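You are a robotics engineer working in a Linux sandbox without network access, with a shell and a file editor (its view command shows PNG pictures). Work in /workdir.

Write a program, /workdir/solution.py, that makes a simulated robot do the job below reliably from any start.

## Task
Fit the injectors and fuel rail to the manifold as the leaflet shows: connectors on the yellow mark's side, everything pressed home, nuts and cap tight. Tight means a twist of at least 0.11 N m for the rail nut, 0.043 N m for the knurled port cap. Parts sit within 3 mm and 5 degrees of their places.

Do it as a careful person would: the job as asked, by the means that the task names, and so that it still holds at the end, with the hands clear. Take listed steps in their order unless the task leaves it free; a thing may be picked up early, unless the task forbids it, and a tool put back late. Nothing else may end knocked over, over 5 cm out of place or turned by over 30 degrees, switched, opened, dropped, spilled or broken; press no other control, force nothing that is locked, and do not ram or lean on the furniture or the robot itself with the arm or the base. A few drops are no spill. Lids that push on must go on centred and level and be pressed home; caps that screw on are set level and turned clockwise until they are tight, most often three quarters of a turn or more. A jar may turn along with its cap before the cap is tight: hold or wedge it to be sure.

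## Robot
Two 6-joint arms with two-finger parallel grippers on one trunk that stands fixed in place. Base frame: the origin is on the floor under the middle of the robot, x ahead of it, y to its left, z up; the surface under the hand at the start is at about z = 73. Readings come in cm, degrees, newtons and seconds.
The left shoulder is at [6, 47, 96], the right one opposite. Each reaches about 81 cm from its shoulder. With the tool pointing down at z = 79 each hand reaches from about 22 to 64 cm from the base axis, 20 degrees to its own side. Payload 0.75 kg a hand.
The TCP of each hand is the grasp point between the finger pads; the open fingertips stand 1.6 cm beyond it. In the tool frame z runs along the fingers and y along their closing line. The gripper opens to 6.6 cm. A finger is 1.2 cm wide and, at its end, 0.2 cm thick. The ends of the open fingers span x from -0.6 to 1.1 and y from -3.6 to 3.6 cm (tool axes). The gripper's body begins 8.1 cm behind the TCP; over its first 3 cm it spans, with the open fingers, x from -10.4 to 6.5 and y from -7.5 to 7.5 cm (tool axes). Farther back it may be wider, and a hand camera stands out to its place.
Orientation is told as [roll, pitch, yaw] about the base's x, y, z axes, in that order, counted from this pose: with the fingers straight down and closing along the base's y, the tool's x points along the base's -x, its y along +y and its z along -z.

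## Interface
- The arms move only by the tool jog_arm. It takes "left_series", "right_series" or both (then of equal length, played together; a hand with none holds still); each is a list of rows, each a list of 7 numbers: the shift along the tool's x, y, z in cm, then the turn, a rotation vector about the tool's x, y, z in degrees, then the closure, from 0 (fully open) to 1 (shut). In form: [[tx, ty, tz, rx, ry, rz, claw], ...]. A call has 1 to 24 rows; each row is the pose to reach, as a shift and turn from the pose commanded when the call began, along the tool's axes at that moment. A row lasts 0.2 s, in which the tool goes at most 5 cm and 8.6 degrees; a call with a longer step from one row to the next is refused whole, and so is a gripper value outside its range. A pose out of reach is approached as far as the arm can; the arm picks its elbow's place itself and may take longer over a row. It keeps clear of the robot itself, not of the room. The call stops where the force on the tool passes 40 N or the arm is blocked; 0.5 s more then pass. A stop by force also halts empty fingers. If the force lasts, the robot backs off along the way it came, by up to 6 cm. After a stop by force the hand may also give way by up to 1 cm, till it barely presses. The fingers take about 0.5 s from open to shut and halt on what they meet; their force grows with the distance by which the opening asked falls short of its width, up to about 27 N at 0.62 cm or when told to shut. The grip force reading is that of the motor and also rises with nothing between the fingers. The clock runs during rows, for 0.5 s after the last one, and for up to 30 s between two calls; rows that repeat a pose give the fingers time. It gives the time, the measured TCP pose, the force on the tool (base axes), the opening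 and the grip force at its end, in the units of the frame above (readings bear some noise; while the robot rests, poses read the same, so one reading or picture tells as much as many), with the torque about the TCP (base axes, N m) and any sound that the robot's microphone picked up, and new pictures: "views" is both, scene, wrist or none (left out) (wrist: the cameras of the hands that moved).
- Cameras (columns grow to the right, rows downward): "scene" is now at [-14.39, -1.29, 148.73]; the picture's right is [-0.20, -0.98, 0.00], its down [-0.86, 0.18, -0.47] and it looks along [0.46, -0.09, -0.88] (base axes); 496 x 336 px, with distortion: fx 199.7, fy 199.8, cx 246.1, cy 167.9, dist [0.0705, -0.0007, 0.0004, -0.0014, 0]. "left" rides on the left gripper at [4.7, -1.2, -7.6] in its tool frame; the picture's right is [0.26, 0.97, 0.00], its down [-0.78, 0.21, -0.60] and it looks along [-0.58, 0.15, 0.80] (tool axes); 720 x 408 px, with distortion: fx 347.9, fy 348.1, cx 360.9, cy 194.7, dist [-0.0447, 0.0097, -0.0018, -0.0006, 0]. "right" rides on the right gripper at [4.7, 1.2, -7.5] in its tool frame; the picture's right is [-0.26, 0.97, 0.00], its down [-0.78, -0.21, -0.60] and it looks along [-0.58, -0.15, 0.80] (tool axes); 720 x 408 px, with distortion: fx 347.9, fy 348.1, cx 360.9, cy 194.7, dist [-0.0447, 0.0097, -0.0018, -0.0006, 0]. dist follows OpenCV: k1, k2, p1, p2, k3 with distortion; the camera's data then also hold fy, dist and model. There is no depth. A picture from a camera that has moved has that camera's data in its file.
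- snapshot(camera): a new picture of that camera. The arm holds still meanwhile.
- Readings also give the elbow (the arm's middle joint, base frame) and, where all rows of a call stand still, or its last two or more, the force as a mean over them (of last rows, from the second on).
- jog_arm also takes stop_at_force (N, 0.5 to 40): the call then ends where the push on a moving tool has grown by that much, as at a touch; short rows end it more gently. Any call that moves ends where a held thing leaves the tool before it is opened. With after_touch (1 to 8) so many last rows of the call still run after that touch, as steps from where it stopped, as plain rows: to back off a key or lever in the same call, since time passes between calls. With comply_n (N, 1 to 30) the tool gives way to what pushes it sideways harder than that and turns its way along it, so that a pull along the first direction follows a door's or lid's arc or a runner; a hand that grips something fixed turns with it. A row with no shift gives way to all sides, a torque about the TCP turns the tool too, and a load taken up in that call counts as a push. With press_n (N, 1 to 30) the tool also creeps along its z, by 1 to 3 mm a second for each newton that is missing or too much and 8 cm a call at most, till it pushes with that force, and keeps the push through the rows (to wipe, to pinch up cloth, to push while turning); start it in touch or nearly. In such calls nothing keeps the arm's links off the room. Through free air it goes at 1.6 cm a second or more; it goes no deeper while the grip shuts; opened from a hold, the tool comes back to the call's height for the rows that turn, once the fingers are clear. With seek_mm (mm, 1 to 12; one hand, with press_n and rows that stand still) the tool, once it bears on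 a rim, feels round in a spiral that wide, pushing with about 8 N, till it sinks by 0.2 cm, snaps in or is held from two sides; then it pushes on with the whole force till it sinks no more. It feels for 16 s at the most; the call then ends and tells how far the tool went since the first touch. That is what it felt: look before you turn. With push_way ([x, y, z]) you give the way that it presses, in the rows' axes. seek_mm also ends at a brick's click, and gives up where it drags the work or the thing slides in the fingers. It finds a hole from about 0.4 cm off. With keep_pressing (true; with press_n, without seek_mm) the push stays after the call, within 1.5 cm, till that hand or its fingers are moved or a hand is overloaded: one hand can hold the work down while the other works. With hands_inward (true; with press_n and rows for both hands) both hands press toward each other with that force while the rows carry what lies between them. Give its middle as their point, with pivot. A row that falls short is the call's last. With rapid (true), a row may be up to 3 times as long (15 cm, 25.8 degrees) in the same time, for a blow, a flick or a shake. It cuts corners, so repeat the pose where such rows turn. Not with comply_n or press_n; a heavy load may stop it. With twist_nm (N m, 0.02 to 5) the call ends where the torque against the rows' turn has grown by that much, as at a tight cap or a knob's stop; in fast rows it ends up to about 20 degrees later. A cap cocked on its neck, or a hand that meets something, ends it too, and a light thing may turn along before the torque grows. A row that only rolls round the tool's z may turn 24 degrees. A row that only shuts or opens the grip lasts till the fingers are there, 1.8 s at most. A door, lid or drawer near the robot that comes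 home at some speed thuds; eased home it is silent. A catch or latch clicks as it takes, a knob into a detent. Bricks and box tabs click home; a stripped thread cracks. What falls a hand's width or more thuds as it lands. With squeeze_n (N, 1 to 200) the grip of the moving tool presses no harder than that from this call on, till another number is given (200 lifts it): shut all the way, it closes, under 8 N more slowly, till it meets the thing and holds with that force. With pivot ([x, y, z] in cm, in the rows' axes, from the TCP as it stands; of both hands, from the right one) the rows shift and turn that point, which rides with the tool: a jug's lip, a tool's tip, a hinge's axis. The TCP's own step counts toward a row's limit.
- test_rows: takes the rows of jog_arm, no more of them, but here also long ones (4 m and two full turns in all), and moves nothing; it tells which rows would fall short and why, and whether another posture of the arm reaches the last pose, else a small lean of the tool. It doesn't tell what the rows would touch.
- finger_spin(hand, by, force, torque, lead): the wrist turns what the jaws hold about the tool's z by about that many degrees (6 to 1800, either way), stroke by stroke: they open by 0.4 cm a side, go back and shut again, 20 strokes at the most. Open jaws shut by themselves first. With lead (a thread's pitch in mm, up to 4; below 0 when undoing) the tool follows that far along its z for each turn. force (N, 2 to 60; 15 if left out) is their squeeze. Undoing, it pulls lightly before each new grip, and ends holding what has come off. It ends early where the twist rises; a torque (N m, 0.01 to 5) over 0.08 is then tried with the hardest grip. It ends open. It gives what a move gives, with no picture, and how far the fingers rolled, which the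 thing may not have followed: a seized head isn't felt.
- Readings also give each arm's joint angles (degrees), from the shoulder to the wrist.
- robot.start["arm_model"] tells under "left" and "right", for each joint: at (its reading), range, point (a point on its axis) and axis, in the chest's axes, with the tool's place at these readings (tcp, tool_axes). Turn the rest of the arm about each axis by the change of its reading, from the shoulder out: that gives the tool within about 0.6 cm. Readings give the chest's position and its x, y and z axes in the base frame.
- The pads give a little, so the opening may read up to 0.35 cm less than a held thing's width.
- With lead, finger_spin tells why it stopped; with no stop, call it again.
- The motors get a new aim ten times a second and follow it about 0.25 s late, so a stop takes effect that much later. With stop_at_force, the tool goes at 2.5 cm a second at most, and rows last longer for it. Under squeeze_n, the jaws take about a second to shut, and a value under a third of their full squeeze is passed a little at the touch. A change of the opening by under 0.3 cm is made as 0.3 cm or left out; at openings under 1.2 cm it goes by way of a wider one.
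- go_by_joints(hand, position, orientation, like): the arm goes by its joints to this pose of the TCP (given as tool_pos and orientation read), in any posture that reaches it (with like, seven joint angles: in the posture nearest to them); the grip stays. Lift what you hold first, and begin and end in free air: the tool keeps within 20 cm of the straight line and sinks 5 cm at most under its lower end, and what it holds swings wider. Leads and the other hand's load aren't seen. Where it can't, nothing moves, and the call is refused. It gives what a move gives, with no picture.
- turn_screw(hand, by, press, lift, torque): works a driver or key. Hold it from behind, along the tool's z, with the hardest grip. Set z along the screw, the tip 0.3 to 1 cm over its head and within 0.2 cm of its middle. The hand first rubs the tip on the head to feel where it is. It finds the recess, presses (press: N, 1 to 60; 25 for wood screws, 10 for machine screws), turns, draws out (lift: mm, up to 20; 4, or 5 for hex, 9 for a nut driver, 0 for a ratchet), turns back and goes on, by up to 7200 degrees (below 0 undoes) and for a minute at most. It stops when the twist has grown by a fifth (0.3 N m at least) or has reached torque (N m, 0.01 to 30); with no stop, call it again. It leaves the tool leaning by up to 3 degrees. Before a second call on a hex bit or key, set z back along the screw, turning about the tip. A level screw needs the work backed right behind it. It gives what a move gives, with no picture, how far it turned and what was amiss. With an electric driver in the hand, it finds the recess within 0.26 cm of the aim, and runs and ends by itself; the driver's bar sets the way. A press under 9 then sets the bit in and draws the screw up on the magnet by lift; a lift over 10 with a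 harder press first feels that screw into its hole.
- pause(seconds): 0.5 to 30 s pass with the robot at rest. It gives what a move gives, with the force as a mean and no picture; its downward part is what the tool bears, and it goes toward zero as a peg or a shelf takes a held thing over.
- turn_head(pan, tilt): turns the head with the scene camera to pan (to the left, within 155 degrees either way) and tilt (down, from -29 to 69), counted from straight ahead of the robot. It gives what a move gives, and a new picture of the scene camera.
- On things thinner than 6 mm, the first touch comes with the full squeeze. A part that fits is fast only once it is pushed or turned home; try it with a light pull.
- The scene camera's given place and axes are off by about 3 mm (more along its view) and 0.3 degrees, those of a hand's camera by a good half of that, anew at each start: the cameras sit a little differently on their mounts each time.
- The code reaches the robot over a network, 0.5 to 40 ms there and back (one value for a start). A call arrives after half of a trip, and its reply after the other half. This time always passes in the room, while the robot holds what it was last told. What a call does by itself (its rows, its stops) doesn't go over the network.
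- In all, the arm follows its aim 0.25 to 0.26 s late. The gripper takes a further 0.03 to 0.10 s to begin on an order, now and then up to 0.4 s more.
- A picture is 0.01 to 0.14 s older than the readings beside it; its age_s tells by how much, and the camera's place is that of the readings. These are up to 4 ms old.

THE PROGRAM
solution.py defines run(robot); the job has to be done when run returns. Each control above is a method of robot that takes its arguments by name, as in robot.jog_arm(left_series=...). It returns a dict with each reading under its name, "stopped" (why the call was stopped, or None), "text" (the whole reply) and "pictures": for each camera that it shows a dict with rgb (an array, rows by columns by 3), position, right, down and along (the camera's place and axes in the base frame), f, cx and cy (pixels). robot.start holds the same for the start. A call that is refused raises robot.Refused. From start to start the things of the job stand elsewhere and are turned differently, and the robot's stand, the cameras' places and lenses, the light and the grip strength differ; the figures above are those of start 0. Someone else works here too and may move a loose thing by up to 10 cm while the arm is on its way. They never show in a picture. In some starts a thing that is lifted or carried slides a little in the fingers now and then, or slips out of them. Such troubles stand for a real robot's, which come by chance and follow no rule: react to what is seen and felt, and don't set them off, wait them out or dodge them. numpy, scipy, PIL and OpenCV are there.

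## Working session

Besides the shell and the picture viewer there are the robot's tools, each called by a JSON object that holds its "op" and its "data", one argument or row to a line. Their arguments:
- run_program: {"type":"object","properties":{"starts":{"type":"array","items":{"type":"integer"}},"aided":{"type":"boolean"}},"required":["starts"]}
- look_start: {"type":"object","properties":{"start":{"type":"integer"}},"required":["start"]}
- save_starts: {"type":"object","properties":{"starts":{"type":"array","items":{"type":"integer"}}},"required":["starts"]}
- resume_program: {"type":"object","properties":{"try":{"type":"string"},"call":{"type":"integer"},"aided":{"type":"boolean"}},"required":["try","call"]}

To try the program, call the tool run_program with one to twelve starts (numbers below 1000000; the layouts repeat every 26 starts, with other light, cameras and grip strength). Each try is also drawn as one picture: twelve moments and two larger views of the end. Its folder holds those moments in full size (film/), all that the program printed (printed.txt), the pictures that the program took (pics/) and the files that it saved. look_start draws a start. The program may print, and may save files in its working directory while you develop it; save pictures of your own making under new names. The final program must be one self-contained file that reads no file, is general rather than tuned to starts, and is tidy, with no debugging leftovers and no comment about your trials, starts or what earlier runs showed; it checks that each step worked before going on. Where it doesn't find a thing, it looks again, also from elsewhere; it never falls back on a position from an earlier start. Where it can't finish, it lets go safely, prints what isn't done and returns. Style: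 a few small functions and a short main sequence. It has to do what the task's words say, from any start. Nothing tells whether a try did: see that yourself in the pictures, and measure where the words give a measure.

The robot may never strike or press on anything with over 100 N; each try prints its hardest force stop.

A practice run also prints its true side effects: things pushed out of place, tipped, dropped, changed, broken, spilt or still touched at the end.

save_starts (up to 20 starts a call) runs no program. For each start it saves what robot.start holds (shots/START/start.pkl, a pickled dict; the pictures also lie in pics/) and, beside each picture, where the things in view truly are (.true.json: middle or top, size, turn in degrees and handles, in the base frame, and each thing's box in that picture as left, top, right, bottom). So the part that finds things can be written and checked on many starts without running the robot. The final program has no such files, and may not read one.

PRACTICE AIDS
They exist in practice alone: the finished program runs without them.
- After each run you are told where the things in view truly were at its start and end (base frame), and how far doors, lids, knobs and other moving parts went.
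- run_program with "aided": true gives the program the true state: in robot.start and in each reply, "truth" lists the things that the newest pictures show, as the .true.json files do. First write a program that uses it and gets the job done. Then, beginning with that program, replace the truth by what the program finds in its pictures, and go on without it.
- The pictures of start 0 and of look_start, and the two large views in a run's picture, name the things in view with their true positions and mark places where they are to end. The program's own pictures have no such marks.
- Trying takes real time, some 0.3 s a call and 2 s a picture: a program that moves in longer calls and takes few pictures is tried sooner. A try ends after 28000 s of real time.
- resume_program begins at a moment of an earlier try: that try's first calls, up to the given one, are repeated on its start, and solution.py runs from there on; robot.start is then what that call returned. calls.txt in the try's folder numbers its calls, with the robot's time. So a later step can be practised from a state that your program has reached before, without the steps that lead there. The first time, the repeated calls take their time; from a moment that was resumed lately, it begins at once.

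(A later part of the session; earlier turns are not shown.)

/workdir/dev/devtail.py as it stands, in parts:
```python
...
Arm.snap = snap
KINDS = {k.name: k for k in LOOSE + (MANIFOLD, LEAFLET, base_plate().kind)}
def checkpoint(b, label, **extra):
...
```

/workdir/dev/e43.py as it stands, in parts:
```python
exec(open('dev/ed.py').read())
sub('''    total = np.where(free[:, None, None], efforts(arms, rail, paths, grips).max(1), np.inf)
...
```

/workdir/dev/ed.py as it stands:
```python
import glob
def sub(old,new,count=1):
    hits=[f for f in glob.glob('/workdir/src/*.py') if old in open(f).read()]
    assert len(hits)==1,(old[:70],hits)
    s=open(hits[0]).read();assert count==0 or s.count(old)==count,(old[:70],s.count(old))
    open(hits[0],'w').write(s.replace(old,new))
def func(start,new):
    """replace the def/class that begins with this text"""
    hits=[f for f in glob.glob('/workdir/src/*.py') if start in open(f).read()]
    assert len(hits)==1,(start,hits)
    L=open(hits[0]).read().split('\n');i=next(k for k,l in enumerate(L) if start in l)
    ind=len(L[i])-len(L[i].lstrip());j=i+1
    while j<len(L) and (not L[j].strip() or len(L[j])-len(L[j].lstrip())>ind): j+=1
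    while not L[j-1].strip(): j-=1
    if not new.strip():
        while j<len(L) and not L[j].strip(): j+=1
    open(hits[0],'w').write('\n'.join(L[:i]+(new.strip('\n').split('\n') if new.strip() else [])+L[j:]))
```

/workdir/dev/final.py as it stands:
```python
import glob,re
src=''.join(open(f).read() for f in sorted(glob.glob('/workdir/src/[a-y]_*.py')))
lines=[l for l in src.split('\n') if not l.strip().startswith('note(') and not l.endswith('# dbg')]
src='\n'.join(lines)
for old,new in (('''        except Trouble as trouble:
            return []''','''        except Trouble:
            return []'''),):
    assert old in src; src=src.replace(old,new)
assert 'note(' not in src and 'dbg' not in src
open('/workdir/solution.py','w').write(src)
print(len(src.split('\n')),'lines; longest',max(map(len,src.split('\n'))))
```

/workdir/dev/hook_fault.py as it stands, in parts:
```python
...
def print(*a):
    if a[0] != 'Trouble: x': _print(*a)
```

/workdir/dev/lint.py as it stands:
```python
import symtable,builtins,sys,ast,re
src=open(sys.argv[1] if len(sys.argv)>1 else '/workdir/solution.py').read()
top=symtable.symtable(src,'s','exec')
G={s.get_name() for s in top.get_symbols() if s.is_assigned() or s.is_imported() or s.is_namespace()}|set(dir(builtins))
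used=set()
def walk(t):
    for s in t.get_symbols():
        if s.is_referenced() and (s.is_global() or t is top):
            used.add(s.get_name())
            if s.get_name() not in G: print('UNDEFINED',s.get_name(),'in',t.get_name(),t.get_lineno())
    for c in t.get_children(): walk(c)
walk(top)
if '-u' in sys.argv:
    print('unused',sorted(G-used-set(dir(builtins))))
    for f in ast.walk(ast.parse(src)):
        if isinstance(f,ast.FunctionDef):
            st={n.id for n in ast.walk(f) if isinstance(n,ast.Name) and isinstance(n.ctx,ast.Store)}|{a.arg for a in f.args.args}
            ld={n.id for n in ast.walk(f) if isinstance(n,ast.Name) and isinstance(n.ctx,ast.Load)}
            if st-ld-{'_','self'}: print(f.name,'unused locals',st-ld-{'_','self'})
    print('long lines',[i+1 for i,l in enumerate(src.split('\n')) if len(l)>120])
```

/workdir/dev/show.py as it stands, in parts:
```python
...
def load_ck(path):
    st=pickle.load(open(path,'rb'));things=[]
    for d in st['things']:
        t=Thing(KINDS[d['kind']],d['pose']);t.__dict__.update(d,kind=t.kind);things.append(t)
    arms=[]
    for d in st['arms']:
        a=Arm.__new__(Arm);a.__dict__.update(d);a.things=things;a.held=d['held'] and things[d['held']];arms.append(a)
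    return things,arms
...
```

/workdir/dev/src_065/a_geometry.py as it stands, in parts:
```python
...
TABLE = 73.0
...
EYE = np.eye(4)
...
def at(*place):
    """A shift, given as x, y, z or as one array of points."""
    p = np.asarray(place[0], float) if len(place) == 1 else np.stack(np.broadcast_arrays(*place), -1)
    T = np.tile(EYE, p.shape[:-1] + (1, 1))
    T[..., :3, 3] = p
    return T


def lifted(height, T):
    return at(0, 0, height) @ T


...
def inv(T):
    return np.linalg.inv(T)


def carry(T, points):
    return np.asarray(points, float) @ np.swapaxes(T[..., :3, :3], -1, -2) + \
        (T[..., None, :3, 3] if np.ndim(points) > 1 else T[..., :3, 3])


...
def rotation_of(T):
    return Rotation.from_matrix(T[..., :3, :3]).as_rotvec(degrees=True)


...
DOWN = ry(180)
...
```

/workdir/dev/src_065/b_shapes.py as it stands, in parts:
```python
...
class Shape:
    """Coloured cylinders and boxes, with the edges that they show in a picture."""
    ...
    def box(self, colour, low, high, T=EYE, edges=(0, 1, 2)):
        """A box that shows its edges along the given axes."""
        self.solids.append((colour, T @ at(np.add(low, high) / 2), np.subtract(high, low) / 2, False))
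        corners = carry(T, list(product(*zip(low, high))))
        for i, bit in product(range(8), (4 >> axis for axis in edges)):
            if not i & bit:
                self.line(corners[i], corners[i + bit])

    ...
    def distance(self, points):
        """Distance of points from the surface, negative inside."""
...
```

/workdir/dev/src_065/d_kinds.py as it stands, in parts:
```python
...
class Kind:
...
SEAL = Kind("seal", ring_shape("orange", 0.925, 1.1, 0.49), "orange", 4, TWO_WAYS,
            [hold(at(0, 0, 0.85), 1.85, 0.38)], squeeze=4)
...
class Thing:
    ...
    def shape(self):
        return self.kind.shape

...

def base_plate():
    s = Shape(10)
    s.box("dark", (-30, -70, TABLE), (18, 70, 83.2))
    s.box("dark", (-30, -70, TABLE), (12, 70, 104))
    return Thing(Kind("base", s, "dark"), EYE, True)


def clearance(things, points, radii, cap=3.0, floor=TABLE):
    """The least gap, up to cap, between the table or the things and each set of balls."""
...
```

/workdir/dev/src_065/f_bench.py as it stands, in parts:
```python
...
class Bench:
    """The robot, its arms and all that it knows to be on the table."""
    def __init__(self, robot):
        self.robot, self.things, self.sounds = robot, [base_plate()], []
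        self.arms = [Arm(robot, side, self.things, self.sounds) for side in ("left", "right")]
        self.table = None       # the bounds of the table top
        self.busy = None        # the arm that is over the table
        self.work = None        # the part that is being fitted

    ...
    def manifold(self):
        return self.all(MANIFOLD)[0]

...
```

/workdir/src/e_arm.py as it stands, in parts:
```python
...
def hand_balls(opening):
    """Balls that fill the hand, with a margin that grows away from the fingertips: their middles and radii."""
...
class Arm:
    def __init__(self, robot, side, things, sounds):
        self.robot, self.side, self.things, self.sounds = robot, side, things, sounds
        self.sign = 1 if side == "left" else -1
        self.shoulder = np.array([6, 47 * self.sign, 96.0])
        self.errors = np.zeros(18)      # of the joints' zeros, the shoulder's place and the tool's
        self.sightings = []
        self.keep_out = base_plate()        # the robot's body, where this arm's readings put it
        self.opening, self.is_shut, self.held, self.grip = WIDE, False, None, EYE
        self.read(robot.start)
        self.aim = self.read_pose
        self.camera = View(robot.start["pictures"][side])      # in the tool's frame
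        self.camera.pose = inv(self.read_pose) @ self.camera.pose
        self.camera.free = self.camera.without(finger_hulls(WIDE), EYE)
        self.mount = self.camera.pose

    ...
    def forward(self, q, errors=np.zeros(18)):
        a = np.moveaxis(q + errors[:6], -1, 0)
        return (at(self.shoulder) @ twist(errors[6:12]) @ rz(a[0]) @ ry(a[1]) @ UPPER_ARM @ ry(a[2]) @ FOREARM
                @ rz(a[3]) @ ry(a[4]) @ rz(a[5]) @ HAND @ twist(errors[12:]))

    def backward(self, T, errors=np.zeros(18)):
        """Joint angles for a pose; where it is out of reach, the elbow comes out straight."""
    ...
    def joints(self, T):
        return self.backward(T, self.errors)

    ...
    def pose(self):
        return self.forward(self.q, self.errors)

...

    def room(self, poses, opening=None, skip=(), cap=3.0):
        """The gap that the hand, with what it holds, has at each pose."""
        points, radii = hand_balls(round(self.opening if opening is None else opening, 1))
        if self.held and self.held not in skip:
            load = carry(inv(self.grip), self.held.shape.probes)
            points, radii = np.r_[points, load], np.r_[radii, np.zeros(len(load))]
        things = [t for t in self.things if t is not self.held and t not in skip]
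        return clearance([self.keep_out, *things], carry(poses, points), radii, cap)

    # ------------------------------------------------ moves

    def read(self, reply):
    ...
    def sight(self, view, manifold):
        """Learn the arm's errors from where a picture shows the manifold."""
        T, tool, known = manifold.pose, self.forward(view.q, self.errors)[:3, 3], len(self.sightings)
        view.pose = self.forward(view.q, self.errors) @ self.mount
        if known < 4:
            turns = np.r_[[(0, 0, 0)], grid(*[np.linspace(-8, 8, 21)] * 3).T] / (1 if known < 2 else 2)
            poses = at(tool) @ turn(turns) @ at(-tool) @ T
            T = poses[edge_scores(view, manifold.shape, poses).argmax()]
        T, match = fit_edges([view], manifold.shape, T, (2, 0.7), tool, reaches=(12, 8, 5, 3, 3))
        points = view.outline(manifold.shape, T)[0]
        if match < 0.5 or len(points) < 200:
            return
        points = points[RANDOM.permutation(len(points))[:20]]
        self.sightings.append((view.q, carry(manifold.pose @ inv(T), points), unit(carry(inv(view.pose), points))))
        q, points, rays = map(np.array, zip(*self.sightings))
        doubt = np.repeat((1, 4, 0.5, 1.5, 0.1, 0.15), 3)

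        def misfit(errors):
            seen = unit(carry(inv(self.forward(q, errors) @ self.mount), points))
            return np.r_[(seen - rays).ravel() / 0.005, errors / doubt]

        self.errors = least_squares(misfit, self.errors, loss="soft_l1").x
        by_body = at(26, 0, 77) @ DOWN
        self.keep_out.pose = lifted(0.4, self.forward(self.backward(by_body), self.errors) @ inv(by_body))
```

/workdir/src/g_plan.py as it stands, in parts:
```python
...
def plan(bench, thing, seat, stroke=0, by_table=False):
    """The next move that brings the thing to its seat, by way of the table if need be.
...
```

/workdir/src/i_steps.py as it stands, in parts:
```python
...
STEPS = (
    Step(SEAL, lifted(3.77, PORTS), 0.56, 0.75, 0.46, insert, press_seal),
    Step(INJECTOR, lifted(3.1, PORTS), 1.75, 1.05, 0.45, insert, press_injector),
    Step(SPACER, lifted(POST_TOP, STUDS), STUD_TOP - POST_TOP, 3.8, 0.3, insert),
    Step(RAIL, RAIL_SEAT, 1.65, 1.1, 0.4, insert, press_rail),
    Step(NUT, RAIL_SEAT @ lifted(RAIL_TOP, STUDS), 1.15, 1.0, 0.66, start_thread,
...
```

```bash
cd /workdir; cat > dev/t143.py <<'EOF'
exec(open('/workdir/dev/show.py').read().split("if __name__")[0])
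import glob
for f in sorted(glob.glob('/workdir/runs/06[46]*/')):
    ck=sorted(glob.glob(f+'ck_*.pkl'))[0]
    things,arms=load_ck(ck)
    for a in arms:
        T=at(27,np.array([-15,0,15,30,45])*a.sign,76)@DOWN
        R=a.forward(a.joints(T))
        d=carry(R,(0,0,-9))-carry(T,(0,0,-9))
        print(f[-13:],a.side[0],d[:,0].round(1),d[:,2].round(1),rotation_of(R[1]@inv(T[1])).round(1))
EOF
python3 dev/t143.py
```

```text
064_start221/ l [-2.5 -0.8 -0.7 -0.6 -0.6] [-0.2 -0.2 -0.1 -0.   0. ] [ 1.6 -2.  -2.2]
064_start221/ r [-2.6 -1.2 -1.1 -1.  -0.9] [-0.  -0.1 -0.1 -0.1 -0.1] [ 0.6 -1.9 -1.3]
064_start222/ l [-0.8  0.6  0.6  0.5  0.5] [ 0.4  0.3  0.2  0.1 -0. ] [-0.7  3.7  2. ]
064_start222/ r [-2.  -0.2 -0.2 -0.3 -0.3] [ 0.  -0.  -0.1 -0.2 -0.2] [-2.2 -2.   5.6]
064_start223/ l [-2.2 -0.6 -0.5 -0.5 -0.4] [-0.4 -0.3 -0.3 -0.2 -0.1] [-0.6 -1.5  3. ]
064_start223/ r [-2.  -0.5 -0.6 -0.6 -0.6] [-0.4 -0.4 -0.3 -0.2 -0.2] [-0.6 -2.4  4.6]
064_start224/ l [-1.9 -0.7 -0.7 -0.7 -0.7] [-0.5 -0.4 -0.3 -0.2 -0.1] [-2.7 -1.4  1.1]
064_start224/ r [-2.3 -0.6 -0.6 -0.4 -0.3] [-0.5 -0.4 -0.3 -0.2 -0.1] [ 1.5 -2.1  0.3]
064_start225/ l [-1.1  0.8  0.8  0.6  0.5] [-0.2 -0.1 -0.1 -0.   0. ] [ 4.6  1.2 -1.8]
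064_start225/ r [-2.5 -0.9 -0.8 -0.7 -0.5] [-0.4 -0.4 -0.3 -0.2 -0.1] [-0.6 -3.6  4.5]
064_start226/ l [-2.6 -0.8 -0.6 -0.4 -0.2] [-0.3 -0.3 -0.2 -0.2 -0.1] [ 0.6 -2.7 -3.8]
064_start226/ r [-1.4  0.2  0.1  0.  -0.1] [-0.1 -0.2 -0.2 -0.2 -0.2] [-3.5 -1.2  1.4]
064_start227/ l [-1.9 -0.2 -0.   0.1  0.2] [-0.2 -0.2 -0.2 -0.1 -0.1] [ 1.7  0.2 -0.5]
064_start227/ r [-1.1  0.1 -0.2 -0.5 -0.8] [-0.1 -0.1 -0.1 -0.1 -0.1] [-0.   2.4 -4.3]
064_start229/ l [-0.9  0.3 -0.  -0.4 -0.7] [-0.1 -0.1 -0.1 -0.1 -0.1] [0.1 1.2 0.8]
064_start229/ r [-1.8 -0.   0.1  0.2  0.4] [-0.6 -0.5 -0.3 -0.1 -0.1] [-0.7 -1.3  4.7]
064_start230/ l [-1.6  0.1  0.1  0.1  0.2] [-0.2 -0.2 -0.1 -0.1 -0.1] [ 1.4 -1.8 -1.1]
064_start230/ r [-1.1  0.5  0.4  0.3  0.2] [-0.1 -0.1 -0.1 -0.2 -0.2] [ 0.2  1.2 -0. ]
064_start231/ l [-1.8 -0.1 -0.1 -0.   0. ] [-0.3 -0.2 -0.1 -0.1 -0. ] [ 1.4 -0.9 -4.3]
064_start231/ r [-1.5  0.3  0.2  0.1  0. ] [ 0.1  0.1  0.  -0.  -0.1] [-2.7 -1.1  0.6]
064_start232/ l [-1.5  0.1  0.1  0.1  0.2] [0.1 0.1 0.1 0.1 0.1] [-3.   1.3  2.3]
064_start232/ r [-1.9 -0.4 -0.3 -0.1  0.1] [-0.  -0.  -0.  -0.1 -0.1] [ 1.3 -1.7 -5.8]
066_start240/ l [-3.6 -1.6 -1.2 -0.7 -0.2] [-0.5 -0.5 -0.4 -0.3 -0.2] [ 4.1 -5.7 -8.2]
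066_start240/ r [-1.9 -0.5 -0.7 -0.9 -1. ] [-0.2 -0.1 -0.1 -0.   0. ] [-0.6  0.7  1.2]
```

```bash
cd /workdir; cat > /tmp/e2.py <<'EOF'
exec(open('dev/ed.py').read())
sub('''        self.keep_out = base_plate()        # the robot's body, where this arm's readings put it
''','')
sub('''        by_body = at(26, 0, 77) @ DOWN
        self.keep_out.pose = lifted(0.4, self.forward(self.backward(by_body), self.errors) @ inv(by_body))
''','')
func("    def room(self", '''    def room(self, poses, opening=None, skip=(), cap=3.0):
        """The gap that the hand, with what it holds, has at each pose."""
        points, radii = hand_balls(round(self.opening if opening is None else opening, 1))
        as_read = self.forward(self.joints(poses))      # it is by its readings that the robot keeps clear of itself
        to_body = clearance([BODY], carry(as_read, points[radii > 1]), radii[radii > 1] + 0.3, cap, floor=-99)
        if self.held and self.held not in skip:
            load = carry(inv(self.grip), self.held.shape.probes)
            points, radii = np.r_[points, load], np.r_[radii, np.zeros(len(load))]
        things = [t for t in self.things if t is not self.held and t not in skip]
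        return np.minimum(to_body, clearance(things, carry(poses, points), radii, cap))
''')
func("def base_plate", '''def robot_body():
    s = Shape(10)
    s.box("dark", (-30, -70, TABLE), (18, 70, 83.2))
    s.box("dark", (-30, -70, TABLE), (12, 70, 104))
    return Thing(Kind("body", s, "dark"), EYE, True)


BODY = robot_body()
''')
sub("[base_plate()]","[BODY]")
EOF
python3 /tmp/e2.py; sed -i 's/base_plate().kind)}/BODY.kind)}; KINDS["base"] = BODY.kind/' dev/show.py dev/devtail.py; grep -n "KINDS *=" dev/show.py dev/devtail.py
cat > dev/t144.py <<'EOF'
exec(open('/workdir/dev/show.py').read().split("if __name__")[0])
import time
note=print
path='/workdir/runs/066_start240/ck_395.pkl'
st=pickle.load(open(path,'rb'))
things,arms=load_ck(path)
b=Bench.__new__(Bench); b.things,b.arms,b.table,b.busy=things,arms,st['table'],arms[0]
seal=[t for t in things if t.kind is SEAL and not t.fitted][0]
seal.pose=at(61.5,37.4,seal.pose[2,3])@at(-seal.pose[:3,3])@seal.pose
seat=sorted(b.manifold.pose@STEPS[0].seats,key=lambda T:abs(T[1,3]))[3]
for i in range(8):
    t=time.time(); m=plan(b,seal,seat)
    T=m.target@m.grip; R=m.arm.forward(m.arm.joints(T)); pts,r=hand_balls(2.0)
    print(m.target[:3,3].round(1),'read gap',(BODY.shape.distance(carry(R,pts))-r).min().round(2),round(time.time()-t,1))
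EOF
python3 dev/t144.py
```

```text
dev/show.py:11:KINDS={k.name:k for k in LOOSE+(MANIFOLD,LEAFLET,BODY.kind)}; KINDS["base"] = BODY.kind
dev/devtail.py:67:KINDS = {k.name: k for k in LOOSE + (MANIFOLD, LEAFLET, BODY.kind)}; KINDS["base"] = BODY.kind
plan seal left relay cost 0.04886809840691181 4.910163022838 pitch 22.5 top False hold w1.85s0.0
[34.6  7.3 73. ] read gap 5.64 0.3
plan seal left relay cost 0.03771177962294267 4.7300632168859735 pitch 22.5 top False hold w1.85s0.0
[33.8  6.2 73. ] read gap 4.38 0.3
plan seal left relay cost 0.04644276744952148 4.709490214760086 pitch 22.5 top False hold w1.85s0.0
[35.4  5.7 73. ] read gap 8.82 0.3
plan seal left relay cost 0.0525164497405171 4.744271960609198 pitch 15.0 top False hold w1.85s0.0
[34.5  6.6 73. ] read gap 6.44 0.3
plan seal left relay cost 0.01986149895574251 4.764721384550344 pitch 22.5 top True hold w1.85s0.0
[33.7  8.  73. ] read gap 9.89 0.3
plan seal left relay cost 0.052702931994396726 4.775911078977971 pitch 22.5 top True hold w1.85s0.0
[33.4  7.8 73. ] read gap 10.02 0.2
plan seal left relay cost 0.056960859254184114 4.83155312399222 pitch 15.0 top False hold w1.85s0.0
[34.9  6.6 73. ] read gap 7.14 0.3
plan seal left relay cost 0.06936184878272654 4.708398949240709 pitch 22.5 top True hold w1.85s0.0
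[34.6  4.4 73. ] read gap 10.54 0.3
```

```bash
cd /workdir; python3 dev/final.py && python3 dev/lint.py; cp -r src dev/src_068; cp solution.py dev/final_068.py; wc -l solution.py; grep -n "note(\|dbg\|open(" solution.py | head
```

```text
2074 lines; longest 120
2073 solution.py
1501:def is_open(bench, thing, paths):
1513:    onward[~is_open(bench, rail, paths)] = np.inf
1549:    costs[~is_open(bench, thing, paths)] = np.inf
```

{"op": "run_program", "data": {
  "starts": [266,250,251,252,253,254,255,256,257,258,259,260]
}}

```text
start 266: the program ran to its end; ended at 2656 s after 1646 calls; force stops 0; side effects: none; picture: runs/068_start266/film.png
truly, at the start (base frame, cm): orange injector seal middle [39.3, 13.5, 73.5], turned -103.0 degrees; orange injector seal middle [61.5, 37.4, 73.5], turned -31.0 degrees; orange injector seal middle [32.3, 21.4, 73.5], turned 105.0 degrees; orange injector seal middle [36.2, 20.2, 73.5], turned 68.0 degrees; rail spacer middle [49.1, -33.7, 74.2], turned 15.0 degrees; rail spacer middle [48.3, -37.9, 74.2], turned -171.0 degrees; red fuel rail middle [34.9, -9.0, 75.3], turned -72.0 degrees; tested injector middle [44.1, 40.9, 73.9], turned 94.0 degrees; tested injector middle [69.1, 18.1, 73.9], turned 107.0 degrees; tested injector middle [35.1, 29.9, 73.9], turned 43.0 degrees; tested injector middle [30.9, 15.0, 73.9], turned 150.0 degrees; rail nut middle [38.8, -35.5, 73.5], turned 61.0 degrees; rail nut middle [31.7, -42.5, 73.5], turned -134.0 degrees; pressure regulator middle [38.2, 23.6, 75.1], turned -131.0 degrees; drilled board middle [48.0, 22.5, 74.2], turned -90.0 degrees; leaflet middle [73.6, -19.7, 86.3], turned -102.0 degrees
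truly, at the end (base frame, cm): orange injector seal middle [41.5, 2.0, 77.4], turned -37.0 degrees; orange injector seal middle [41.5, -22.0, 77.4], turned -99.0 degrees; orange injector seal middle [41.5, -14.0, 77.4], turned 141.0 degrees; orange injector seal middle [41.5, -6.0, 77.4], turned -25.0 degrees; red fuel rail middle [43.6, -9.1, 84.2], turned -90.0 degrees; tested injector middle [40.5, -22.0, 79.6], turned -89.0 degrees; tested injector middle [40.5, -6.0, 79.6], turned -91.0 degrees; tested injector middle [40.5, -14.0, 79.6], turned -91.0 degrees; tested injector middle [40.5, 2.0, 79.6], turned -91.0 degrees; rail nut middle [45.7, -2.0, 85.5], turned 7.0 degrees; pressure regulator middle [41.5, -24.3, 87.7], turned 90.0 degrees; knurled port cap middle [41.5, 4.3, 86.3], turned -171.0 degrees
Trouble: the regulator slipped from the fingers
Trouble: the right arm cannot reach that far
All parts are fitted.

start 250: the program ran to its end; ended at 2506 s after 1600 calls; force stops 0; side effects: none; picture: runs/068_start250/film.png
truly, at the start (base frame, cm): orange injector seal middle [35.3, 25.8, 73.5], turned 10.0 degrees; orange injector seal middle [41.4, 14.6, 73.5], turned -172.0 degrees; orange injector seal middle [36.5, 8.6, 73.5], turned -34.0 degrees; orange injector seal middle [35.2, 15.3, 73.5], turned -38.0 degrees; rail spacer middle [24.0, -10.9, 74.2], turned 121.0 degrees; rail spacer middle [31.9, -27.7, 74.2], turned 24.0 degrees; red fuel rail middle [29.7, -4.1, 75.3], turned -90.0 degrees; tested injector middle [35.4, 34.2, 73.9], turned -103.0 degrees; tested injector middle [28.7, 18.8, 73.9], turned 153.0 degrees; tested injector middle [71.1, 29.9, 73.9], turned 132.0 degrees; tested injector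 middle [26.4, 29.6, 73.9], turned 61.0 degrees; rail nut middle [35.5, -0.2, 73.5], turned 156.0 degrees; rail nut middle [25.4, -23.5, 73.5], turned -66.0 degrees; pressure regulator middle [39.8, 17.0, 75.0], turned 162.0 degrees; knurled port cap middle [42.8, -24.9, 73.8], turned 28.0 degrees; drilled board middle [48.0, 27.5, 74.2], turned -90.0 degrees
truly, at the end (base frame, cm): orange injector seal middle [41.5, 7.0, 77.3], turned 76.0 degrees; orange injector seal middle [41.5, -1.0, 77.4], turned -102.0 degrees; rail spacer middle [45.7, 2.9, 83.3], turned -26.0 degrees; red fuel rail middle [43.6, -4.1, 84.2], turned -90.0 degrees; tested injector middle [40.5, -9.0, 79.6], turned -90.0 degrees; tested injector middle [40.5, -1.0, 79.6], turned -90.0 degrees; tested injector middle [40.5, -17.0, 79.6], turned -89.0 degrees; tested injector middle [40.5, 7.0, 79.6], turned -91.0 degrees; rail nut middle [45.7, 3.0, 85.5], turned -112.0 degrees; pressure regulator middle [41.4, -19.3, 87.7], turned -21.0 degrees; knurled port cap middle [41.5, 9.3, 86.3], turned 75.0 degrees
Trouble: the injector slipped from the fingers
Trouble: the cap is no longer where it was
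All parts are fitted.

start 251: the program ran to its end; ended at 3675 s after 1964 calls; force stops 1, the hardest at 40 N; side effects: none; picture: runs/068_start251/film.png
truly, at the start (base frame, cm): orange injector seal middle [53.6, 12.5, 73.5], turned -17.0 degrees; orange injector seal middle [24.9, 50.3, 73.5], turned 141.0 degrees; orange injector seal middle [32.4, 23.7, 73.5], turned 93.0 degrees; orange injector seal middle [37.0, 44.5, 73.5], turned -155.0 degrees; rail spacer middle [55.0, -11.7, 74.2], turned -96.0 degrees; rail spacer middle [40.2, -24.7, 74.2], turned 26.0 degrees; red fuel rail middle [23.5, -3.8, 75.3], turned 87.0 degrees; tested injector middle [57.4, 27.3, 73.9], turned -103.0 degrees; tested injector middle [48.8, 51.8, 73.9], turned 123.0 degrees; tested injector middle [28.5, 33.7, 73.9], turned 62.0 degrees; tested injector middle [32.5, -3.1, 74.2], turned 162.0 degrees; rail nut middle [42.5, -33.7, 73.5], turned -7.0 degrees; rail nut middle [35.1, -37.6, 73.5], turned -28.0 degrees; pressure regulator middle [35.6, 23.1, 75.1], turned 4.0 degrees; knurled port cap middle [39.7, -18.1, 73.8], turned 140.0 degrees; drilled board middle [43.0, 32.5, 74.2], turned -90.0 degrees
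truly, at the end (base frame, cm): orange injector seal middle [36.5, 12.0, 77.4], turned -110.0 degrees; rail spacer middle [55.0, -11.7, 74.2], turned -96.0 degrees; rail spacer middle [40.2, -24.7, 74.2], turned 26.0 degrees; red fuel rail middle [27.5, -11.3, 75.3], turned 89.0 degrees; tested injector middle [35.5, -4.0, 79.6], turned -91.0 degrees; tested injector middle [35.5, -12.0, 79.6], turned -88.0 degrees; tested injector middle [35.5, 4.0, 79.6], turned -92.0 degrees; tested injector middle [32.5, -3.7, 74.2], turned 179.0 degrees; rail nut middle [42.5, -33.7, 73.5], turned -7.0 degrees; rail nut middle [35.1, -37.6, 73.5], turned -28.0 degrees; pressure regulator middle [36.0, 23.0, 75.1], turned -1.0 degrees; knurled port cap middle [39.7, -18.1, 73.8], turned 140.0 degrees; drilled board middle [43.0, 32.5, 74.2], turned -90.0 degrees
Trouble: the injector is no longer where it was
Trouble: no loose injector was found
Trouble: no loose injector was found
Trouble: no loose injector was found
Trouble: no loose injector was found
Trouble: the injector is no longer where it was
Trouble: no loose injector was found
Trouble: no loose injector was found
Trouble: the left arm was stopped: stopped in row 3 (left hand): the force on the tool passed its limit at 40 N (the readings are from after the stop); the commanded pose is now the measured one
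Trouble: no loose injector was found
Trouble: no loose injector was found
Not fitted: injector, spacer, spacer, rail, nut, nut, regulator, cap

start 252: the program ran to its end; ended at 2911 s after 1807 calls; force stops 1, the hardest at 40 N; side effects: none; picture: runs/068_start252/film.png
truly, at the start (base frame, cm): orange injector seal middle [38.8, 15.6, 73.5], turned -135.0 degrees; orange injector seal middle [46.0, 23.9, 73.5], turned -44.0 degrees; orange injector seal middle [44.5, 30.4, 73.5], turned -112.0 degrees; orange injector seal middle [40.8, 3.6, 73.5], turned -154.0 degrees; rail spacer middle [38.4, 8.7, 74.2], turned -156.0 degrees; rail spacer middle [42.5, -20.5, 74.2], turned -100.0 degrees; red fuel rail middle [34.4, -12.4, 75.3], turned -89.0 degrees; tested injector middle [33.9, 33.4, 73.9], turned 158.0 degrees; tested injector middle [31.2, 12.1, 73.9], turned 9.0 degrees; tested injector middle [31.3, 22.9, 73.9], turned 178.0 degrees; tested injector middle [55.8, 18.0, 74.1], turned 82.0 degrees; rail nut middle [59.4, -36.5, 73.5], turned -17.0 degrees; rail nut middle [53.5, -26.5, 73.5], turned 79.0 degrees; pressure regulator middle [46.0, 36.5, 75.1], turned -150.0 degrees; knurled port cap middle [60.2, -4.2, 73.8], turned -179.0 degrees; drilled board middle [53.0, 32.5, 74.2], turned -90.0 degrees
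truly, at the end (base frame, cm): orange injector seal middle [46.5, 4.0, 77.4], turned -5.0 degrees; orange injector seal middle [46.5, 12.0, 77.4], turned -5.0 degrees; rail spacer middle [50.6, 8.0, 83.3], turned 179.0 degrees; red fuel rail middle [48.6, 0.9, 84.2], turned -90.0 degrees; tested injector middle [45.5, 12.0, 79.6], turned -89.0 degrees; tested injector middle [45.5, -4.0, 79.6], turned -90.0 degrees; tested injector middle [45.5, -12.0, 79.6], turned -90.0 degrees; tested injector middle [45.5, 4.0, 79.6], turned -89.0 degrees; rail nut middle [50.7, 8.0, 85.5], turned 137.0 degrees; pressure regulator middle [46.5, -14.3, 87.7], turned 135.0 degrees; knurled port cap middle [46.5, 14.3, 86.3], turned -111.0 degrees
Trouble: the rail slipped from the fingers
Trouble: the left arm was stopped: stopped in row 9 (left hand): the force on the tool passed its limit at 40 N (the readings are from after the stop); the commanded pose is now the measured one
Trouble: the nut slipped from the fingers
All parts are fitted.

start 253: the program ran to its end; ended at 2598 s after 1599 calls; force stops 0; side effects: none; picture: runs/068_start253/film.png
truly, at the start (base frame, cm): orange injector seal middle [64.5, 29.3, 73.5], turned -123.0 degrees; orange injector seal middle [30.1, 12.7, 73.5], turned 171.0 degrees; orange injector seal middle [41.1, -0.6, 73.5], turned 76.0 degrees; orange injector seal middle [36.5, 34.2, 73.5], turned 65.0 degrees; rail spacer middle [30.1, -34.7, 74.2], turned 170.0 degrees; rail spacer middle [47.0, -36.4, 74.2], turned -56.0 degrees; red fuel rail middle [33.0, -14.9, 75.3], turned -97.0 degrees; tested injector middle [68.9, 20.2, 73.9], turned -163.0 degrees; tested injector middle [39.8, 19.8,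 73.9], turned -3.0 degrees; tested injector middle [60.6, 14.2, 73.9], turned -44.0 degrees; tested injector middle [44.5, 28.3, 73.9], turned 88.0 degrees; rail nut middle [61.3, -15.7, 73.5], turned 19.0 degrees; pressure regulator middle [51.5, 39.1, 75.1], turned -28.0 degrees; knurled port cap middle [41.4, -25.9, 73.8], turned 22.0 degrees; drilled board middle [53.0, 22.5, 74.2], turned -90.0 degrees
truly, at the end (base frame, cm): orange injector seal middle [46.5, 2.0, 77.4], turned 81.0 degrees; red fuel rail middle [48.6, -9.1, 84.2], turned -90.0 degrees; tested injector middle [45.5, -14.0, 79.6], turned -89.0 degrees; tested injector middle [45.5, -6.0, 79.6], turned -88.0 degrees; tested injector middle [45.5, 2.0, 79.6], turned -92.0 degrees; tested injector middle [45.5, -22.0, 79.6], turned -89.0 degrees; rail nut middle [50.7, -2.0, 85.5], turned 53.0 degrees; pressure regulator middle [46.4, -24.3, 87.7], turned 165.0 degrees; knurled port cap middle [46.4, 4.3, 86.3], turned -172.0 degrees
Trouble: the seal is no longer where it was
Trouble: the nut got away from the fingertip
All parts are fitted.

start 254: the program ran to its end; ended at 2424 s after 1512 calls; force stops 0; side effects: none; picture: runs/068_start254/film.png
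truly, at the start (base frame, cm): orange injector seal middle [32.7, 8.1, 73.5], turned -135.0 degrees; orange injector seal middle [34.2, 12.7, 73.5], turned -101.0 degrees; orange injector seal middle [38.8, 25.3, 73.5], turned -170.0 degrees; rail spacer middle [49.7, -33.5, 74.2], turned 107.0 degrees; rail spacer middle [35.6, -7.8, 74.2], turned 26.0 degrees; red fuel rail middle [26.9, -21.0, 75.3], turned -95.0 degrees; tested injector middle [59.3, 11.7, 73.9], turned -153.0 degrees; tested injector middle [54.5, 21.7, 73.9], turned 70.0 degrees; tested injector middle [55.5, -20.5, 73.9], turned 148.0 degrees; tested injector middle [55.5, 2.6, 73.9], turned -12.0 degrees; rail nut middle [41.8, -41.4, 73.5], turned -77.0 degrees; rail nut middle [41.6, -47.7, 73.5], turned -113.0 degrees; pressure regulator middle [30.3, 30.4, 75.1], turned 4.0 degrees; drilled board middle [48.0, 17.5, 74.2], turned -90.0 degrees; leaflet middle [74.8, -18.3, 86.3], turned -101.0 degrees
truly, at the end (base frame, cm): orange injector seal middle [41.5, -27.0, 77.4], turned -102.0 degrees; orange injector seal middle [41.5, -19.0, 77.4], turned 53.0 degrees; red fuel rail middle [43.6, -14.1, 84.2], turned -90.0 degrees; tested injector middle [40.5, -19.0, 79.6], turned -90.0 degrees; tested injector middle [40.5, -27.0, 79.6], turned -90.0 degrees; tested injector middle [40.5, -11.0, 79.6], turned -90.0 degrees; pressure regulator middle [41.5, -29.3, 87.7], turned -177.0 degrees
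All parts are fitted.

start 255: the program ran to its end; ended at 2700 s after 1673 calls; force stops 0; side effects: none; picture: runs/068_start255/film.png
truly, at the start (base frame, cm): orange injector seal middle [43.7, 27.1, 73.5], turned 104.0 degrees; orange injector seal middle [63.6, 24.7, 73.5], turned 154.0 degrees; orange injector seal middle [59.4, 16.9, 73.5], turned 107.0 degrees; orange injector seal middle [45.9, 21.9, 73.5], turned -152.0 degrees; rail spacer middle [64.0, -16.5, 74.2], turned -43.0 degrees; rail spacer middle [35.6, -16.3, 74.2], turned -108.0 degrees; red fuel rail middle [35.5, 3.9, 75.3], turned 84.0 degrees; tested injector middle [39.4, 34.2, 73.9], turned -38.0 degrees; tested injector middle [65.0, 31.3, 73.9], turned -103.0 degrees; tested injector middle [61.2, 40.1, 73.9], turned -144.0 degrees; tested injector middle [47.3, 9.0, 73.9], turned 101.0 degrees; rail nut middle [70.4, -29.4, 73.5], turned -37.0 degrees; rail nut middle [44.0, -36.8, 73.5], turned 103.0 degrees; pressure regulator middle [59.4, 11.0, 75.1], turned 81.0 degrees; drilled board middle [53.0, 22.5, 74.2], turned -90.0 degrees
truly, at the end (base frame, cm): orange injector seal middle [46.5, 2.0, 77.4], turned 47.0 degrees; rail spacer middle [50.7, -2.0, 83.3], turned -6.0 degrees; red fuel rail middle [48.6, -9.1, 84.2], turned -90.0 degrees; tested injector middle [45.5, -6.0, 79.6], turned -89.0 degrees; tested injector middle [45.5, -14.0, 79.6], turned -90.0 degrees; tested injector middle [45.5, -22.0, 79.6], turned -89.0 degrees; tested injector middle [45.5, 2.0, 79.6], turned -90.0 degrees; pressure regulator middle [46.4, -24.3, 87.7], turned 37.0 degrees; knurled port cap middle [46.5, 4.3, 86.3], turned -131.0 degrees
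Trouble: there is no way to get hold of the regulator
All parts are fitted.

start 256: the program ran to its end; ended at 2582 s after 1576 calls; force stops 0; side effects: none; picture: runs/068_start256/film.png
truly, at the start (base frame, cm): orange injector seal middle [33.5, 18.5, 73.5], turned -29.0 degrees; orange injector seal middle [63.7, 31.0, 73.5], turned 113.0 degrees; orange injector seal middle [36.7, 24.0, 73.5], turned -154.0 degrees; orange injector seal middle [63.0, 18.0, 73.5], turned -165.0 degrees; rail spacer middle [30.9, -27.3, 74.2], turned -131.0 degrees; rail spacer middle [41.6, -30.3, 74.2], turned 55.0 degrees; red fuel rail middle [29.5, -4.1, 75.3], turned -89.0 degrees; tested injector middle [52.2, 30.0, 77.1], turned -119.0 degrees; tested injector middle [58.5, 43.4, 73.9], turned 40.0 degrees; tested injector middle [35.5, 3.3, 73.9], turned -38.0 degrees; tested injector middle [29.1, 34.3, 73.9], turned 111.0 degrees; rail nut middle [52.3, -28.1, 73.5], turned -103.0 degrees; rail nut middle [53.0, -24.4, 73.5], turned -97.0 degrees; pressure regulator middle [43.5, 14.8, 75.1], turned -172.0 degrees; knurled port cap middle [58.6, -18.0, 73.8], turned -172.0 degrees; drilled board middle [49.6, 28.2, 74.2], turned -92.0 degrees
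truly, at the end (base frame, cm): orange injector seal middle [41.5, -1.0, 77.4], turned 25.0 degrees; orange injector seal middle [41.5, 7.0, 77.3], turned 117.0 degrees; rail spacer middle [45.7, 3.0, 83.3], turned 130.0 degrees; red fuel rail middle [43.6, -4.1, 84.2], turned -90.0 degrees; tested injector middle [40.5, 7.0, 79.6], turned -89.0 degrees; tested injector middle [40.5, -17.0, 79.6], turned -92.0 degrees; tested injector middle [40.5, -1.0, 79.6], turned -89.0 degrees; tested injector middle [40.5, -9.0, 79.6], turned -91.0 degrees; rail nut middle [45.7, 3.0, 85.5], turned -65.0 degrees; pressure regulator middle [41.5, -19.3, 87.7], turned 158.0 degrees; knurled port cap middle [41.5, 9.3, 86.3], turned -87.0 degrees
Trouble: the left hand is held up
All parts are fitted.

start 257: the program ran to its end; ended at 2518 s after 1588 calls; force stops 0; side effects: none; picture: runs/068_start257/film.png
truly, at the start (base frame, cm): orange injector seal middle [42.4, 33.8, 73.5], turned -174.0 degrees; orange injector seal middle [71.8, 35.6, 73.5], turned -56.0 degrees; orange injector seal middle [74.5, 28.6, 73.5], turned 56.0 degrees; orange injector seal middle [32.1, 26.1, 73.5], turned 115.0 degrees; rail spacer middle [29.6, 6.4, 74.2], turned 47.0 degrees; rail spacer middle [41.6, -28.4, 74.2], turned 97.0 degrees; red fuel rail middle [40.4, 3.3, 75.3], turned -96.0 degrees; tested injector middle [47.5, 34.9, 73.9], turned -15.0 degrees; tested injector middle [34.7, 43.3, 73.9], turned 0.0 degrees; tested injector middle [47.5, 28.8, 73.9], turned 171.0 degrees; tested injector middle [53.2, 52.1, 73.9], turned -129.0 degrees; rail nut middle [31.8, -22.1, 73.5], turned 0.0 degrees; rail nut middle [39.2, -24.1, 73.5],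 turned -65.0 degrees; pressure regulator middle [38.6, 30.4, 75.1], turned -131.0 degrees; knurled port cap middle [61.9, -28.7, 73.8], turned -54.0 degrees; drilled board middle [53.0, 32.5, 74.2], turned -90.0 degrees
truly, at the end (base frame, cm): orange injector seal middle [46.5, 4.0, 77.4], turned 121.0 degrees; orange injector seal middle [46.5, 12.0, 77.3], turned -33.0 degrees; rail spacer middle [50.7, 8.0, 83.3], turned 160.0 degrees; red fuel rail middle [48.7, 0.8, 84.2], turned -90.0 degrees; tested injector middle [45.5, 4.0, 79.6], turned -88.0 degrees; tested injector middle [45.5, -12.0, 79.6], turned -89.0 degrees; tested injector middle [45.5, -4.0, 79.6], turned -90.0 degrees; tested injector middle [45.5, 12.0, 79.6], turned -90.0 degrees; rail nut middle [50.7, 8.0, 85.5], turned -102.0 degrees; pressure regulator middle [46.5, -14.3, 87.7], turned 53.0 degrees; knurled port cap middle [46.6, 14.3, 86.3], turned 25.0 degrees
All parts are fitted.

start 258: the program ran to its end; ended at 2285 s after 1436 calls; force stops 0; side effects: none; picture: runs/068_start258/film.png
truly, at the start (base frame, cm): orange injector seal middle [54.6, 24.1, 73.5], turned 166.0 degrees; orange injector seal middle [57.5, -19.2, 73.5], turned 97.0 degrees; orange injector seal middle [42.7, -5.1, 73.5], turned 79.0 degrees; rail spacer middle [30.4, -48.1, 74.2], turned -50.0 degrees; rail spacer middle [43.1, -45.1, 74.2], turned -78.0 degrees; red fuel rail middle [38.1, -24.9, 75.3], turned -95.0 degrees; tested injector middle [36.9, 6.1, 73.9], turned -22.0 degrees; tested injector middle [37.6, 18.3, 73.9], turned -35.0 degrees; tested injector middle [29.2, 16.8, 73.9], turned -27.0 degrees; tested injector middle [61.8, -4.8, 73.9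], turned 29.0 degrees; rail nut middle [37.1, -47.1, 73.5], turned -46.0 degrees; rail nut middle [56.7, -25.9, 73.5], turned -158.0 degrees; pressure regulator middle [38.5, -3.4, 75.1], turned 101.0 degrees; knurled port cap middle [45.9, -59.2, 73.8], turned -177.0 degrees; drilled board middle [48.0, 7.5, 74.2], turned -90.0 degrees; leaflet middle [72.9, -33.5, 86.3], turned -98.0 degrees
truly, at the end (base frame, cm): orange injector seal middle [41.5, -21.0, 77.4], turned 166.0 degrees; orange injector seal middle [41.4, -29.0, 77.3], turned 125.0 degrees; red fuel rail middle [43.7, -24.1, 84.2], turned -90.0 degrees; tested injector middle [40.5, -13.0, 79.6], turned -90.0 degrees; tested injector middle [40.5, -29.0, 79.6], turned -91.0 degrees; tested injector middle [40.5, -37.0, 79.6], turned -90.0 degrees; tested injector middle [40.5, -21.0, 79.6], turned -91.0 degrees; pressure regulator middle [41.5, -39.3, 87.7], turned -155.0 degrees
All parts are fitted.

start 259: the program ran to its end; ended at 2512 s after 1573 calls; force stops 0; side effects: none; picture: runs/068_start259/film.png
truly, at the start (base frame, cm): orange injector seal middle [36.3, 12.3, 73.5], turned -123.0 degrees; orange injector seal middle [51.3, 15.5, 73.5], turned -29.0 degrees; orange injector seal middle [51.3, 35.4, 73.5], turned 90.0 degrees; orange injector seal middle [44.7, -8.0, 73.5], turned -129.0 degrees; rail spacer middle [70.6, -29.4, 74.2], turned -72.0 degrees; rail spacer middle [35.8, -20.4, 74.2], turned -43.0 degrees; red fuel rail middle [44.0, -33.1, 75.3], turned -87.0 degrees; tested injector middle [45.5, 16.7, 73.9], turned -29.0 degrees; tested injector middle [65.0, 26.5, 73.9], turned -133.0 degrees; tested injector middle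 [67.3, 37.3, 73.9], turned 88.0 degrees; tested injector middle [42.9, 35.7, 73.9], turned -45.0 degrees; rail nut middle [66.4, -30.2, 73.5], turned 70.0 degrees; rail nut middle [36.5, -27.6, 73.5], turned 18.0 degrees; pressure regulator middle [43.2, 15.5, 75.1], turned 37.0 degrees; knurled port cap middle [50.8, -36.7, 73.8], turned 19.0 degrees; drilled board middle [58.0, 22.5, 74.2], turned -90.0 degrees
truly, at the end (base frame, cm): orange injector seal middle [51.5, -14.0, 77.4], turned 172.0 degrees; orange injector seal middle [51.5, -6.0, 77.4], turned -15.0 degrees; orange injector seal middle [51.5, 2.0, 77.3], turned -69.0 degrees; rail spacer middle [55.7, -2.1, 83.3], turned 93.0 degrees; red fuel rail middle [53.6, -9.1, 84.2], turned -90.0 degrees; tested injector middle [50.5, 2.0, 79.6], turned -91.0 degrees; tested injector middle [50.5, -6.0, 79.6], turned -89.0 degrees; tested injector middle [50.5, -22.0, 79.6], turned -89.0 degrees; tested injector middle [50.5, -14.0, 79.6], turned -91.0 degrees; rail nut middle [55.7, -2.0, 85.5], turned 140.0 degrees; pressure regulator middle [51.4, -24.3, 87.7], turned -1.0 degrees; knurled port cap middle [51.5, 4.3, 86.3], turned -12.0 degrees
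All parts are fitted.

start 260: the program ran to its end; ended at 2644 s after 1661 calls; force stops 0; side effects: none; picture: runs/068_start260/film.png
truly, at the start (base frame, cm): orange injector seal middle [60.0, 28.0, 73.5], turned 131.0 degrees; orange injector seal middle [43.3, 33.1, 73.5], turned -151.0 degrees; orange injector seal middle [33.9, 38.0, 73.5], turned 87.0 degrees; orange injector seal middle [36.5, 25.8, 73.5], turned 62.0 degrees; rail spacer middle [39.1, 0.3, 74.2], turned 111.0 degrees; rail spacer middle [54.2, -47.1, 74.2], turned -170.0 degrees; red fuel rail middle [31.6, -6.9, 75.3], turned -91.0 degrees; tested injector middle [55.3, 13.2, 74.1], turned 17.0 degrees; tested injector middle [33.8, 16.5, 73.9], turned 26.0 degrees; tested injector middle [67.5, 31.4, 73.9], turned 122.0 degrees; tested injector middle [62.7, 41.2, 73.9], turned -62.0 degrees; rail nut middle [60.4, -26.1, 73.5], turned -149.0 degrees; rail nut middle [49.3, -28.5, 73.5], turned 35.0 degrees; pressure regulator middle [48.0, 16.7, 75.0], turned 168.0 degrees; knurled port cap middle [39.8, -15.3, 73.8], turned 169.0 degrees
truly, at the end (base frame, cm): orange injector seal middle [46.5, 7.0, 77.4], turned -70.0 degrees; rail spacer middle [50.8, 3.0, 83.3], turned 119.0 degrees; red fuel rail middle [48.7, -4.1, 84.2], turned -90.0 degrees; tested injector middle [45.5, -1.0, 79.6], turned -90.0 degrees; tested injector middle [45.5, -9.0, 79.6], turned -92.0 degrees; tested injector middle [45.5, 7.0, 79.6], turned -89.0 degrees; tested injector middle [45.5, -17.0, 79.6], turned -91.0 degrees; rail nut middle [50.7, 3.0, 85.5], turned -129.0 degrees; pressure regulator middle [46.4, -19.3, 87.7], turned 179.0 degrees; knurled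 port cap middle [46.6, 9.3, 86.3], turned -36.0 degrees
Trouble: the rail does not go into its seat
All parts are fitted.
```

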